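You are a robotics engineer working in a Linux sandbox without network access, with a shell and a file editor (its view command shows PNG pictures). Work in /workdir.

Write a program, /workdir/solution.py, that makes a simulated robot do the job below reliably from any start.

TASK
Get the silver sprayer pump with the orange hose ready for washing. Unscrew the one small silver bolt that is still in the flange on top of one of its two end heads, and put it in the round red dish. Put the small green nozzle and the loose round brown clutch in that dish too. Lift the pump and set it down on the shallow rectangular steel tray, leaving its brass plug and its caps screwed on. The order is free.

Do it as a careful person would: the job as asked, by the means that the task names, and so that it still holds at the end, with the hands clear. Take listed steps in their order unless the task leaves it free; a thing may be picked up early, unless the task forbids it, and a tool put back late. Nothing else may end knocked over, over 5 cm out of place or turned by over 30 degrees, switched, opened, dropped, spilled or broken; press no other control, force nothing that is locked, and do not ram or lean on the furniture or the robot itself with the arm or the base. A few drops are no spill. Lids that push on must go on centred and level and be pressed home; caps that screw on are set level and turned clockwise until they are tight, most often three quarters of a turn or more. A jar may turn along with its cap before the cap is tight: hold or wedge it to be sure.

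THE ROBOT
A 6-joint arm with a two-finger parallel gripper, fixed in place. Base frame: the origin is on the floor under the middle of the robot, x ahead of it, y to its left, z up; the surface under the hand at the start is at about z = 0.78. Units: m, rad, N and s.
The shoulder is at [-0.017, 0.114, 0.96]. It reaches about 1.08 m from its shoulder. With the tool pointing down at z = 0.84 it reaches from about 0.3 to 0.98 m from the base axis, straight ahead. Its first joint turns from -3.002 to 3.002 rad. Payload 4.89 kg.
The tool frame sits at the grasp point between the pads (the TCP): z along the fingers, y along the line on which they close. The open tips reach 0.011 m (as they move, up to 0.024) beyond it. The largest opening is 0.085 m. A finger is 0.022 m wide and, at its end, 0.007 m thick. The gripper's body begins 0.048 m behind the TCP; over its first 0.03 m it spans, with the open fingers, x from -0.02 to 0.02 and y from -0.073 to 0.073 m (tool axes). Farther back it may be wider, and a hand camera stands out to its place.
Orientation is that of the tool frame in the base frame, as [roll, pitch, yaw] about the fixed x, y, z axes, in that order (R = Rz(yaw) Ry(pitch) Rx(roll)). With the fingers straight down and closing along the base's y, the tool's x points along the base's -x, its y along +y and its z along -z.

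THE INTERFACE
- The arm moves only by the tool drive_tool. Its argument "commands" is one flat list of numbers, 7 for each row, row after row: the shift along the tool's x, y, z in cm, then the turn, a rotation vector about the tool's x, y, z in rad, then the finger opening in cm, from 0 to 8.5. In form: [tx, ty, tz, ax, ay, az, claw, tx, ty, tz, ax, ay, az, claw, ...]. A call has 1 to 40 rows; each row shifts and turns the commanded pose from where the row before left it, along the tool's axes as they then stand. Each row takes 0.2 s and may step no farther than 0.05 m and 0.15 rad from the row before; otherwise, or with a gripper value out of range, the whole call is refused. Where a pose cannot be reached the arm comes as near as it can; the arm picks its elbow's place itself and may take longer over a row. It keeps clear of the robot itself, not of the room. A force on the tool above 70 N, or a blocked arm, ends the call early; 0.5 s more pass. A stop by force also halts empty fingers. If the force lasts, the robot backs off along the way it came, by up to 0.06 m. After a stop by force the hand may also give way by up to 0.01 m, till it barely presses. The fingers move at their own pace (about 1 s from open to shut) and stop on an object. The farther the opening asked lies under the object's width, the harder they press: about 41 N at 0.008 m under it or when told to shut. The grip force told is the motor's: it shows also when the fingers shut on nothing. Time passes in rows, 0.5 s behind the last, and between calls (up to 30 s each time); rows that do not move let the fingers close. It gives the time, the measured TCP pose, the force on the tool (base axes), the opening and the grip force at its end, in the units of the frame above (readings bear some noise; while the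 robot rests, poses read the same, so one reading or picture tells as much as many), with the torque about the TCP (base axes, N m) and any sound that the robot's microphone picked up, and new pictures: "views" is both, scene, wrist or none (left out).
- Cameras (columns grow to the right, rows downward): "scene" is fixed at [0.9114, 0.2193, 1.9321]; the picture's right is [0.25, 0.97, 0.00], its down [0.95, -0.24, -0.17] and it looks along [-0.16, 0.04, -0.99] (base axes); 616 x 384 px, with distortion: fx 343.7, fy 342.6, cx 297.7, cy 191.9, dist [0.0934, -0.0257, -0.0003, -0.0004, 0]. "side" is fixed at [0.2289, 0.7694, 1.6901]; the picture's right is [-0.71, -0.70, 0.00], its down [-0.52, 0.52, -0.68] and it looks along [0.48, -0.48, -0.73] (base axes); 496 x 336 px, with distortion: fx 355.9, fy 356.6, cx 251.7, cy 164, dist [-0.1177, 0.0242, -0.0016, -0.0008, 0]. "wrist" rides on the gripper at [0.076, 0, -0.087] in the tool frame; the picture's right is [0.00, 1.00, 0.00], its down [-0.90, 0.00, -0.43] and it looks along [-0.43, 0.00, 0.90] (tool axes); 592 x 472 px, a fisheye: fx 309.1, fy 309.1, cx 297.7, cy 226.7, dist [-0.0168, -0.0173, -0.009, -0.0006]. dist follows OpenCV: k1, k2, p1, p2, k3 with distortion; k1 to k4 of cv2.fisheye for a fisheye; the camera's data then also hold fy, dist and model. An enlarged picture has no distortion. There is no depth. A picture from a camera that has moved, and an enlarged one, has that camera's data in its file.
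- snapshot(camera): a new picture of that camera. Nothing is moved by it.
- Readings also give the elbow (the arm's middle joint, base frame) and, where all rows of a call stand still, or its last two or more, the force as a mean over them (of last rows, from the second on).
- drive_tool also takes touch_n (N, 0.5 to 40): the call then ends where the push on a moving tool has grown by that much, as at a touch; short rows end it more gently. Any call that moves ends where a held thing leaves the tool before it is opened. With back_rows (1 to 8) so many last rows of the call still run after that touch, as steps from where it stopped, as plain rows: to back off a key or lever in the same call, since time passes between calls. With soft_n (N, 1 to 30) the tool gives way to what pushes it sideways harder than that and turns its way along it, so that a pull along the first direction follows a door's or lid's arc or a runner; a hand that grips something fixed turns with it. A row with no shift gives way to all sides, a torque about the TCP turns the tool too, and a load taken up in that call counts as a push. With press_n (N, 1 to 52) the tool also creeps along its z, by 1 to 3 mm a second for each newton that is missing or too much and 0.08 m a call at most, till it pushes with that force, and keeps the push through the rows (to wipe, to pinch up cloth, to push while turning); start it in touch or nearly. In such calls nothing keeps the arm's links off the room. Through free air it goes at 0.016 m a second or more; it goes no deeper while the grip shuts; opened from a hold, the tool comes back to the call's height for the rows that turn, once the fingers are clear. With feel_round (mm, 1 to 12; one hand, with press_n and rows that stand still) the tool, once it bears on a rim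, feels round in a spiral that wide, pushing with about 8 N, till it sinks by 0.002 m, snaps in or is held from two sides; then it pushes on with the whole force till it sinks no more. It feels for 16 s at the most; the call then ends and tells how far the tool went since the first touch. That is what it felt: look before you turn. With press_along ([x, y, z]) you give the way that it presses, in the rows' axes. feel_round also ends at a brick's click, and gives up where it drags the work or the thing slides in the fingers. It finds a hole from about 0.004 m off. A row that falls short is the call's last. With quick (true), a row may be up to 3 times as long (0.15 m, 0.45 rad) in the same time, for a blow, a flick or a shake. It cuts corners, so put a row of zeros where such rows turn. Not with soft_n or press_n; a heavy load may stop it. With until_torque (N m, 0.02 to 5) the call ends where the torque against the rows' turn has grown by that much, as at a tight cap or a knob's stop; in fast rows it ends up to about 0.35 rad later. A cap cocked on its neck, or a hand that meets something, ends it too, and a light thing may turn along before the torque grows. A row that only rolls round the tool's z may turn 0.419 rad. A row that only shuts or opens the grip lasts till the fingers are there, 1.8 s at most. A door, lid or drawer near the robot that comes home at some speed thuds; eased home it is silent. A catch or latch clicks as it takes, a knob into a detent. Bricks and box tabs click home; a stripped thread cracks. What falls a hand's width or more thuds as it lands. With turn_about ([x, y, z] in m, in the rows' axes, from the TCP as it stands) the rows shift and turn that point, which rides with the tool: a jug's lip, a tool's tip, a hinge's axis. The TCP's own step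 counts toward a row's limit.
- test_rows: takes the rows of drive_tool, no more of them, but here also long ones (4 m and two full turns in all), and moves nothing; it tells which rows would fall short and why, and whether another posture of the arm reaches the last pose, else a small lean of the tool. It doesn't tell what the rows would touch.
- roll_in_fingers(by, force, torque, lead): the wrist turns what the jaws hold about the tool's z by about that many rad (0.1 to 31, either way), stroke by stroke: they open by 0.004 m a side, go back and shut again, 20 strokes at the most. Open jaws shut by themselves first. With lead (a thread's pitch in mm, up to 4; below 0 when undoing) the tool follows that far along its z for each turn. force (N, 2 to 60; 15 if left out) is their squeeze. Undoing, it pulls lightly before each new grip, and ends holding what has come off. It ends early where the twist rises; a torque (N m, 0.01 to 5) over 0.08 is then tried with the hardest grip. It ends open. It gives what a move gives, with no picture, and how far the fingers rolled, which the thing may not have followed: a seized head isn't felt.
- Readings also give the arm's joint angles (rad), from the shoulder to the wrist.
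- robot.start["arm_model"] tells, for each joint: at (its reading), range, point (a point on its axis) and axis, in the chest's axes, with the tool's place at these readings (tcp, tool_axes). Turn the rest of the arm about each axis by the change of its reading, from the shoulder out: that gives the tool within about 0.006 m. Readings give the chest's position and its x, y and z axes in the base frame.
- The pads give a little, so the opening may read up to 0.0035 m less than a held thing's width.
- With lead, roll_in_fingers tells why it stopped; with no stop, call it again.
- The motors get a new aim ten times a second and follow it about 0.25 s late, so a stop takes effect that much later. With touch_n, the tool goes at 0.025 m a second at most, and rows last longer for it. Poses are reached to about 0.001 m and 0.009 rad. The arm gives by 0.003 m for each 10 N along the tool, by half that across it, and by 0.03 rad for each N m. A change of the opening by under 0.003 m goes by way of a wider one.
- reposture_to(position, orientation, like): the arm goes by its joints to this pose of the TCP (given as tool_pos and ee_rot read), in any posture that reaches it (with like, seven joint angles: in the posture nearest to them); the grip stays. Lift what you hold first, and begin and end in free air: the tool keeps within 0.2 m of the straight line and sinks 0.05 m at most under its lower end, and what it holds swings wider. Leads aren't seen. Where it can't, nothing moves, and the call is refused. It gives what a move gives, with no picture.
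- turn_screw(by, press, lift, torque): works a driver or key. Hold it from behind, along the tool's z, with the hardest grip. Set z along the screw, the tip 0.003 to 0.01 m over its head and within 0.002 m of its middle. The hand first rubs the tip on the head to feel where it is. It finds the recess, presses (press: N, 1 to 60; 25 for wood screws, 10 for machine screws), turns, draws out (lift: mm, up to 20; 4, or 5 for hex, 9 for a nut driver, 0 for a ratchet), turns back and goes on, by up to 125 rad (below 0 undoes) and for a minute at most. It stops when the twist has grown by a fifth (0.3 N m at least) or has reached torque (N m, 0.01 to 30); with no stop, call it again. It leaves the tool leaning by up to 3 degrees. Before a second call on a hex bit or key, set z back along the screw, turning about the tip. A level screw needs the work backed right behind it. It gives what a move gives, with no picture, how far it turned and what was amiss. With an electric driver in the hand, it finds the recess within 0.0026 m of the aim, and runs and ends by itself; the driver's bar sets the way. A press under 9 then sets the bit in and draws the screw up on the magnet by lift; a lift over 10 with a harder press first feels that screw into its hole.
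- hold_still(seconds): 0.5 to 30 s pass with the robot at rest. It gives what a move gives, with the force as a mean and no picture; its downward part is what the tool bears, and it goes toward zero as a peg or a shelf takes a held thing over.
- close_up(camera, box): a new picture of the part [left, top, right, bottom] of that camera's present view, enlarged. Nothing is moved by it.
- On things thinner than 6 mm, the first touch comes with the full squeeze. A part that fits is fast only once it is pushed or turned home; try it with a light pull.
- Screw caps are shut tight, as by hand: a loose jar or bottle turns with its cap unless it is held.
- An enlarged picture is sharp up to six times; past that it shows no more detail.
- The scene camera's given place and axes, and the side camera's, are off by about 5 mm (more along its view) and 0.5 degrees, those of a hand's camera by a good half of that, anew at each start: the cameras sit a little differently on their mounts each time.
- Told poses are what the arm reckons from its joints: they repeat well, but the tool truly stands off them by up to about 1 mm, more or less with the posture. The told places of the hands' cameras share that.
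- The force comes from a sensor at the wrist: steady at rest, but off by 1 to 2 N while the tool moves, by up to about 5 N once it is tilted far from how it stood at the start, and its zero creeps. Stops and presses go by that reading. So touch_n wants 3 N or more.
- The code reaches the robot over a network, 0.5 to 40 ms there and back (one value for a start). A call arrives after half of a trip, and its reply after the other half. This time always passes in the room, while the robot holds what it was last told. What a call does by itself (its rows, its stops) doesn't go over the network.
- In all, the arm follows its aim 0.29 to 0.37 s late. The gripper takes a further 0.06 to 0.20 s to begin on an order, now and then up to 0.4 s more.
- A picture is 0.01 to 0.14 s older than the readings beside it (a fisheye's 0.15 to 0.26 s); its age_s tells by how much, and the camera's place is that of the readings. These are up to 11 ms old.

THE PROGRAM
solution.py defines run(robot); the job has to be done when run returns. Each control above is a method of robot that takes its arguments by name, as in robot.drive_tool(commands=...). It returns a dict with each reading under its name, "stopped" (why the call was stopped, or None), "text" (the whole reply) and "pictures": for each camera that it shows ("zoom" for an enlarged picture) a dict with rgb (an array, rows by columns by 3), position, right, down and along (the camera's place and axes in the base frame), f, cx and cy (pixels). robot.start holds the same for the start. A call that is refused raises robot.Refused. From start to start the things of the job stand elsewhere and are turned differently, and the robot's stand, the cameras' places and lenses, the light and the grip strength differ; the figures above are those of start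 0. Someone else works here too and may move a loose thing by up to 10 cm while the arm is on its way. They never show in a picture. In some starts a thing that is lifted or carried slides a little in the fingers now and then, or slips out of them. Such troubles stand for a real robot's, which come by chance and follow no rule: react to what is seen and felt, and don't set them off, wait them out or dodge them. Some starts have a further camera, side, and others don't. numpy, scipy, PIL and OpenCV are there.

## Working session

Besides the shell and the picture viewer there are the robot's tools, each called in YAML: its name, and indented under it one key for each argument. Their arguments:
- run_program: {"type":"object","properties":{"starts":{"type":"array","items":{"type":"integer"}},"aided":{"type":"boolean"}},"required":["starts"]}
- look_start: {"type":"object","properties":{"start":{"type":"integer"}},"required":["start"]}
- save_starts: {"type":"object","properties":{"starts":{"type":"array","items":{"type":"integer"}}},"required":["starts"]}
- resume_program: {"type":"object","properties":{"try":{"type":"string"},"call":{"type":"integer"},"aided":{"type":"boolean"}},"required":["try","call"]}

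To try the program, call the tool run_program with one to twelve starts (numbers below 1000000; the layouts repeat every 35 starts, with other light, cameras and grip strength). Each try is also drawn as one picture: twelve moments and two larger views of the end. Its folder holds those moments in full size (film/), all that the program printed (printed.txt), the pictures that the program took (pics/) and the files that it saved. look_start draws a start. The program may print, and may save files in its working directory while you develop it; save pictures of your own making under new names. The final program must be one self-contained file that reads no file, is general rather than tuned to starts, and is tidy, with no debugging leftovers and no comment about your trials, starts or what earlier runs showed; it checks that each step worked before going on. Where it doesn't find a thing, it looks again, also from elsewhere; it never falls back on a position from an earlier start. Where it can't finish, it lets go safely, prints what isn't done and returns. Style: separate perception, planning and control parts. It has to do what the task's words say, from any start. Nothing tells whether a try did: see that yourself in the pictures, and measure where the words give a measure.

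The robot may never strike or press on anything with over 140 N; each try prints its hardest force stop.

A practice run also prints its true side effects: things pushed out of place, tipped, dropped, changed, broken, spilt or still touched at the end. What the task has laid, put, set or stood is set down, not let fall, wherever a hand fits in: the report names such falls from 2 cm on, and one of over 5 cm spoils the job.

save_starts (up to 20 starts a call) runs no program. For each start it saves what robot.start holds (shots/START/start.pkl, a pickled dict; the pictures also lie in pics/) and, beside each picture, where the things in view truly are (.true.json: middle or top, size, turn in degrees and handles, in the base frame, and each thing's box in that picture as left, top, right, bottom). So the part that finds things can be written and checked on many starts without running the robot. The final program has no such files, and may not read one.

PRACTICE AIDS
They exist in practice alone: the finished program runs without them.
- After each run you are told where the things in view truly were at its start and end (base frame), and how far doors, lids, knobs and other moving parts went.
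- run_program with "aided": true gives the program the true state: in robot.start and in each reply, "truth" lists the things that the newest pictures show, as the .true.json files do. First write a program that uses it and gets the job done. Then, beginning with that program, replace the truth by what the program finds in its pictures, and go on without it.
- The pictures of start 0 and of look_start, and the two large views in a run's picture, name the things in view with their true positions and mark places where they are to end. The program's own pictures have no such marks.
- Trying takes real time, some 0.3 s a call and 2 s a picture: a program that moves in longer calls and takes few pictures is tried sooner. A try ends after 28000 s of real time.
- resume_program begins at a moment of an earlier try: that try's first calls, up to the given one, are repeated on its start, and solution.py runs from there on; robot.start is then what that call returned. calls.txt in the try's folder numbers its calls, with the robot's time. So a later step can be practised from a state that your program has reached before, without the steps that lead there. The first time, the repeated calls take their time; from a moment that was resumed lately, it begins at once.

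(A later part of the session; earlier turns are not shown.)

```bash
cd /workdir && cat src/p5_job.py
```

```text
# ======================================================================================
# The job
# ======================================================================================

TRIES = 6
SWEEP = 0.75


class Job:
    """The steps of the job. Each checks its own result and may be begun afresh after trouble."""

    def __init__(self, robot):
        self.arm = Arm(robot)
        self.scout = Scout(robot, self.arm)
        self.hand = Hand(self.arm, self.scout)
        self.under_way = self.floor_before = None
        self.in_dish = []
        self.bolt_on_pump = PORTS[0]
        self.hole = None
        self.spanner_laid, self.spanner_stripe = True, 0.0
        self.pump_offset = PUMP_OFFSET
        self.spanner_home = self.pump_home = self.tray_home = None

    def attempt(self, what, step):
        """Whether a step gets done within a few tries."""
        for _ in range(TRIES):
            try:
                step()
                return True
            except Trouble as trouble:
                print(f"While trying to {what}: {trouble}.")
                self.hand.let_go()
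        return False

    def look_pump_over(self):
        pump, bolt = self.scout.study_flanges()
        self.bolt_on_pump = pump.own(bolt.pos)

    # ---- Into the dish ----

    def put_in_dish(self, part):
        dish, floor = self.scout.dish()
        if self.under_way is not part:
            self.under_way, self.floor_before = part, floor
        if not self.has_arrived(part, dish, floor):
            hang = self.fetch(part, dish)
            self.lay_in_dish(part, dish, floor, hang)
            dish, floor = self.scout.dish()
            if not self.has_arrived(part, dish, floor):
                raise Trouble(f"the {part.shape.name} is not seen in the dish")
        self.in_dish.append((self.scout.known[part.shape.name].pos - dish.pos, part.radius))

    def has_arrived(self, part, dish, floor):
        """Whether a part was last seen in the dish, or left the fingers by it and shows as a change there."""
        last = self.scout.known.get(part.shape.name)
        if last is None or last.score > 0:
            return last and apart(last.pos, dish.pos) < 0.07
        return apart(last.pos, dish.pos) < 0.11 and area_changed(self.floor_before, floor) > part.patch

    def fetch(self, part, dish):
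        """Gets a part into the hand. Returns how far it reaches below the grasp point."""
        if part is not LOOSE_BOLT:
            self.hand.take(part, *self.scout.find(part.shape))
            return fingertip(part.width)
        pump, bolt = self.scout.study_flanges()
        if bolt.score > 0:
            self.take_bolt_out(pump, bolt, dish)
            return fingertip(part.width) + BOLT_LENGTH
        if self.hole is None:
            raise Trouble("no bolt is seen in the flanges")
        elsewhere = [(self.hole, 10 * MM), (dish.pos + DISH_RIM * UP, 76 * MM)]
        self.hand.take(part, *self.scout.find_fallen(part.shape, elsewhere))
        return fingertip(part.width)

    def lay_in_dish(self, part, dish, floor, hang):
        for _ in range(3):
            laid = np.reshape([(*(dish.pos + spot)[:2], radius, BENCH + 0.02) for spot, radius in self.in_dish], (-1, 4))
            release = plan_release(part, dish, floor, laid)
            above = release.moved((OVER_RIMS - OVER_SCREWS + hang - fingertip(part.width)) * UP)
            self.hand.carry_to_dish(above, dish, hang)
            seen = locate(self.scout.look(), DISH, dish, SHOVE)
            if apart(seen.pos, dish.pos) < 10 * MM:
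                self.hand.ease(release)
                return self.hand.release()
            dish, floor = seen, None
        raise Trouble("the dish is not under the hand")

    # ---- The bolt ----

    def take_bolt_out(self, pump, bolt, dish):
        top = self.touch_bolt(bolt)
        bolt = bolt.at(max(BENCH, top - fingertip(0) - BOLT_TOP))
        loosened_earlier = self.hole is not None
        if not loosened_earlier and not self.loosen_by_hand(bolt, top):
            self.loosen_with_spanner(pump, bolt, top)
        self.scout.memorise(bolt.pos, dish.pos)
        self.hole, self.scout.known[FALLEN_BOLT.name] = bolt.pos + BOLT_TOP * UP, Place(bolt.pos)
        self.unscrew(bolt, top)

    def touch_bolt(self, bolt):
        """The height of the tool at which the shut fingers touch the bolt's top."""
        above = on_bolt(bolt, 0, BENCH + BOLT_TOP + fingertip(0) + 12 * MM).moved(3 * MM * heading(bolt.angle))
        self.arm.travel(above, 0.0)
        touched = self.arm.feel(above.moved(-16.5 * MM * UP), force=3, speed=CREEP)
        top = self.arm.pose.pos[2]
        self.arm.move(above, speed=SLOW)
        if not touched or top < above.pos[2] - 15 * MM:
            raise Trouble("the bolt's head is not felt")
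        return top

    def straddle(self, bolt, turn, top):
        """Lowers the open fingers round the bolt's head. Returns their height."""
        pose = on_bolt(bolt, turn, top - 4.6 * MM)
        self.arm.travel(pose.moved(12 * MM * UP), OFF_THE_HEAD)
        if self.arm.feel(pose, speed=CREEP) and self.arm.pose.pos[2] > pose.pos[2] + 1.5 * MM:
            raise Trouble("the fingers do not get round the bolt's head")
        self.arm.move(pose, speed=GENTLE, settle=1)
        return pose.pos[2]

    def loosen_by_hand(self, bolt, top):
        """Whether the bolt follows the fingers through the first part of a turn, where it is tight."""
        flats, gained = self.scout.look_at_flats(bolt), 0.0
        while gained < SIXTH / 2:
            start = square_on(bolt, flats, -0.7)
            turn = min(0.7, 0.7 - start)
            height = self.straddle(bolt, start, top)
            self.arm.drive(stroke(bolt, height, start, start, start + turn), turn_about=list(PIVOT))
            self.arm.grip(OFF_THE_HEAD)
            before, flats = flats, self.scout.look_at_flats(bolt)
            followed = wrap(flats - before - turn / 2, SIXTH) + turn / 2
            if followed < 0.35 * turn:
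                return False
            gained += followed
        return True

    def unscrew(self, bolt, top):
        """Turns the bolt a sixth at a time, until a light pull brings it away. The hand gives way
        to sideways strain, which would bind the bolt in its hole."""
        arm = self.arm
        turn = start = square_on(bolt, self.scout.look_at_flats(bolt), -SIXTH / 2)
        height = self.straddle(bolt, start, top)
        rest = arm.force
        for _ in range(int(6 * BOLT_LENGTH / PITCH)):
            rows = stroke(bolt, height, turn, start, SIXTH / 2)
            height += PITCH * (SIXTH / 2 - start) / (2 * np.pi)
            turn, start = SIXTH / 2, -SIXTH / 2
            held = on_bolt(bolt, turn, height)
            arm.drive(rows + [(held.moved(2 * MM * UP), 0.0)] * 5, turn_about=list(PIVOT))
            if not 8 * MM < arm.width < 13 * MM:
                raise Trouble("the fingers have lost the bolt's head")
            strain = arm.force - rest
            if strain[2] > -2.2 and not arm.feel(held.moved(BOLT_LENGTH * UP), force=3, speed=CREEP):
                self.hand.part = LOOSE_BOLT
                return self.hand.relax()
            arm.move(held, speed=SLOW, settle=1)
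            bolt = replace(bolt, pos=bolt.pos + 0.04 * MM * strain.clip(-4, 4) * (1, 1, 0))
        raise Trouble("the bolt does not come out")

    # ---- The spanner, for a bolt that is too tight for the fingers ----

    def loosen_with_spanner(self, pump, bolt, top):
        flats = self.scout.flats(bolt)
        spanner, held_at = self.lift_spanner(*self.find_spanner())
        self.hand.carry(self.arm.aim.at(OVER_PUMP + fingertip(0)))
        spanner, held_at = self.spanner_in_hand(spanner, held_at)
        for _ in range(3):
            line = spanner_line(pump, bolt, flats, SWEEP)
            self.pull_spanner(spanner, held_at, at_height(bolt.pos, top - 3.4 * MM), line)
            spanner, held_at = self.spanner_in_hand(spanner, held_at)
            before, flats = flats, self.scout.flats(bolt)
            if abs(wrap(flats - before, SIXTH)) > 0.15:
                return self.lay_spanner_back(spanner, held_at)
        self.lay_spanner_back(spanner, held_at)
        raise Trouble("the spanner has not turned the bolt")

    def find_spanner(self):
        """A view of the spanner lying flat, and its place."""
        on_edge = not self.spanner_laid and self.scout.spanner_on_edge()
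        if on_edge:
            self.hand.topple(UPRIGHT_SPANNER, *on_edge)
        return self.scout.find(SPANNER)

    def lift_spanner(self, view, spanner):
        """Gets the spanner just off the bench and into the open. Returns where it lay and where the hand gripped it."""
        if self.spanner_home is None:
            self.spanner_home, self.spanner_stripe = spanner, stripe(view, spanner)
        spanner = self.hand.take(LOOSE_SPANNER, view, spanner)
        self.spanner_laid, grasp = False, self.arm.aim
        self.hand.carry(grasp.moved(4 * MM * UP), speed=GENTLE)
        self.hand.ease(self.arm.aim.moved(drawing_out(spanner, grasp, self.hand.obstacles(LOOSE_SPANNER))), SLOW)
        return spanner, grasp

    def spanner_in_hand(self, spanner, held_at):
        """The spanner's place as seen in the hand, and the hand's pose."""
        seen = self.scout.measure(self.scout.look(), JAW, spanner.carried(held_at, self.arm.pose), 12 * MM)
        if seen.score < JAW.sure:
            raise Trouble("the spanner's jaw is not seen in the hand")
        return seen, self.arm.pose

    def pull_spanner(self, spanner, held_at, centre, line):
        """Pushes the jaw onto the head along a line, turns it and draws it off."""
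        arm, jaw = self.arm, (spanner.pos - held_at.pos) * (1, 1, 0) @ held_at.rotation
        seated = Pose.placing(jaw, centre, natural(line + held_at.yaw - spanner.angle, centre))
        ready = seated.moved(-20 * MM * heading(line))
        self.hand.carry(arm.aim.at(OVER_PUMP + fingertip(0)), ready.at(OVER_PUMP + fingertip(0)), ready)
        arm.grip(0.0)
        arm.settle_on(ready)
        sweep, push = 0.0, max(1.0, 3.3 - arm.force @ heading(line))
        for wiggle in (0, 0, 1, -1, 1.5, -1.5, 0.5, -0.5, 1, -1):
            left = (seated.pos - arm.pose.pos) @ heading(line)
            if left < 2.5 * MM:
                sweep = SWEEP
                break
            aside = seated.moved(wiggle * MM * heading(line + np.pi / 2) - left * heading(line))
            arm.drive([(arm.aim.toward(aside, row / 5), 0.0) for row in range(1, 6)],
                      press_n=float(push), press_along=list(heading(line) @ seated.rotation))
        pivot = (centre - arm.pose.pos) * (1, 1, 0) @ arm.aim.rotation
        turns = sweep * np.array([*np.linspace(0, 1, 16), 1, 0.93])
        arm.drive([(Pose.placing(pivot, centre, seated.yaw + turn), 0.0) for turn in turns])
        self.hand.carry(arm.aim.moved(-25 * MM * heading(line + turns[-1])), speed=SLOW)
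        self.hand.relax()

    def lay_spanner_back(self, spanner, held_at):
        hand, home, start = self.hand, self.spanner_home, self.arm.aim
        columns = hand.obstacles(LOOSE_SPANNER)
        back = spanner.carrying(held_at, home).at(BENCH + fingertip(0) + 5 * MM)
        back = replace(back, yaw=natural(back.yaw, back.pos))
        clear = back.moved(drawing_out(home, back, columns))
        height = passing_height(start.pos, clear.pos, 0.11, columns) + fingertip(0)
        hand.carry(start.at(height), clear.at(height), clear)
        hand.ease(back, SLOW)
        hand.ease(self.arm.aim.moved(-7 * MM * UP), CREEP)
        hand.release()
        self.scout.known[SPANNER.name], self.spanner_laid = home, True

    def turn_spanner_over(self, view, spanner):
        """Turns the spanner end over end, over the place where it belongs."""
        arm, hand, home = self.arm, self.hand, self.spanner_home
        spanner = hand.take(SPANNER_RING, view, spanner)
        self.spanner_laid, grasp = False, arm.aim
        site = Place(home.point((-0.1, 0, 0)), home.angle + np.pi).at(BENCH)
        upright, *over = plan_turning_over((spanner.point(RING) - grasp.pos) @ grasp.rotation, site)
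        hand.carry(grasp.moved(4 * MM * UP), speed=GENTLE)
        hand.carry(grasp.moved(0.03 * UP), speed=SLOW)
        hand.carry(grasp.moved(0.15 * UP))
        hand.carry(upright.moved(15 * MM * UP))
        arm.grip(arm.width - 2 * MM)
        if not hand.ease(upright.moved(-8 * MM * UP), CREEP):
            raise Trouble("the spanner's jaw does not meet the bench")
        rise = (arm.aim.pos[2] - upright.pos[2]) * UP
        hand.carry(*(pose.moved(rise * share) for pose, share in zip(over, np.linspace(1, 0, len(over)))), speed=SLOW)
        hand.ease(arm.aim.moved(-15 * MM * UP), CREEP)
        hand.release()
        self.scout.known[SPANNER.name] = Place(arm.aim.pos - RING[0] * heading(site.angle), site.angle).at(BENCH)

    def tidy_spanner(self):
        """Makes sure that a borrowed spanner has been laid down where it was found, the same way up."""
        for _ in range(TRIES if self.spanner_home else 0):
            view, spanner = self.find_spanner()
            astray = out_of_place(spanner, self.spanner_home)
            if not astray and stripe(view, spanner) < 0.45 * self.spanner_stripe:
                self.turn_spanner_over(view, spanner)
            elif astray or not self.spanner_laid:
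                self.lay_spanner_back(*self.lift_spanner(view, spanner))
            else:
                return
        if self.spanner_home:
            raise Trouble("the spanner does not lie as it was found")

    # ---- The pump ----

    def set_pump_in_tray(self):
        """Moves the pump until it is seen standing level in the tray."""
        corrections = 0
        for count in range(2 * TRIES):
            views, pump = self.scout.size_up_pump()
            self.pump_home = self.pump_home or pump
            if self.tray_home is None or apart(pump.pos, self.tray_home.pos) > 0.22:
                self.bring_pump(views[0], pump, wary=count == 0)
                corrections = 0
            elif stands_in_tray(pump, self.setting(pump, self.tray_home)):
                return
            else:
                self.right_pump(views, pump, trusting=corrections < 3)
                corrections += 1
        raise Trouble("the pump does not stand on the floor of the tray")

    def setting(self, pump, tray):
        """The pump's place in the tray, with the bolt's end toward the open bench."""
        return plan_setting(pump, tray, self.bolt_on_pump, self.pump_offset)

    def bring_pump(self, view, pump, wary):
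        """Carries the pump to the tray. When wary, it turns back unless the tray is seen to be still there."""
        tray = self.tidy_tray()
        pump, grasp = self.lift_pump(view, pump)
        self.hand.steer(*(pump.carrying(grasp, place) for place in plan_approach(pump, self.setting(pump, tray))))
        gone = wary and locate(self.scout.look(), TRAY_RIM, tray, 5 * MM, 0.05).score < 0.6 * TRAY_RIM.sure
        (self.take_pump_home if gone else self.lower_pump)(pump, grasp, tray)

    def right_pump(self, views, pump, trusting):
        """Moves a pump that stands beside the tray or on its rim, aiming a little away from the end that
        is propped up. Where it hides the rim that it rests on, the tray may be trusted to be unmoved."""
        tray = self.scout.known[TRAY.name]
        seen = locate(views, TRAY_RIM, tray, SHOVE, 0.6)
        if seen.score >= TRAY_RIM.sure:
            tray, usable = seen, not out_of_place(seen, self.tray_home, np.pi)
        else:
            usable = trusting and propped_up(pump)
        lifted = self.lift_pump(views[0], pump)
        if apart(pump.pos, self.setting(pump, tray).pos) < 15 * MM:
            self.pump_offset -= np.clip(0.06 * pump.lean, -1.2 * MM, 2.4 * MM)
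        (self.lower_pump if usable else self.take_pump_home)(*lifted, tray)

    def tidy_tray(self):
        """The place of the empty tray, which is first drawn back if the pump has shoved it."""
        view, tray = self.scout.find(TRAY)
        if self.tray_home and out_of_place(tray, self.tray_home, np.pi):
            tray = self.hand.take(EMPTY_TRAY, view, tray)
            self.hand.steer(tray.carrying(self.arm.aim, self.tray_home, np.pi))
            self.hand.release()
            tray = self.scout.find(TRAY)[1]
            if out_of_place(tray, self.tray_home, np.pi):
                raise Trouble("the tray is out of its place")
        return tray

    def lift_pump(self, view, pump):
        """Lifts the pump and levels it. Returns where it stood and where the hand gripped it."""
        pump, grasp = self.hand.take_pump(view, pump), self.arm.pose
        self.hand.carry(grasp.moved(12 * MM * UP), speed=GENTLE)
        self.hand.steer(pump.carrying(grasp, Place(at_height(pump.pos, PUMP_LIFTED), pump.angle)))
        return pump, grasp

    def take_pump_home(self, pump, grasp, tray):
        """Puts the pump back where it first stood, so that the tray can be seen whole."""
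        way = plan_approach(self.pump_home, self.setting(self.pump_home, tray))
        self.hand.steer(*(pump.carrying(grasp, place) for place in reversed(way)))
        self.hand.let_go()

    def lower_pump(self, pump, grasp, tray):
        self.tray_home = self.tray_home or tray
        self.hand.steer(pump.carrying(grasp, self.setting(pump, tray).at(PUMP_LIFTED)))
        self.hand.let_go()


def run(robot):
    job = Job(robot)
    job.attempt("look the pump over", job.look_pump_over)
    steps = {
        "put the clutch in the dish": lambda: job.put_in_dish(LOOSE_CLUTCH),
        "put the nozzle in the dish": lambda: job.put_in_dish(LOOSE_NOZZLE),
        "set the pump in the tray": job.set_pump_in_tray,
        "unscrew the bolt and put it in the dish": lambda: job.put_in_dish(LOOSE_BOLT),
        "put the spanner back": job.tidy_spanner,
        "leave the pump standing in the tray": job.set_pump_in_tray,
    }
    # What fell too close to the pump can be reached once the pump has gone, so there are two rounds.
    for _ in range(2):
        steps = {what: step for what, step in steps.items() if not job.attempt(what, step)}
    job.hand.let_go()
    for what in steps:
        print(f"Not done: {what}.")
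```

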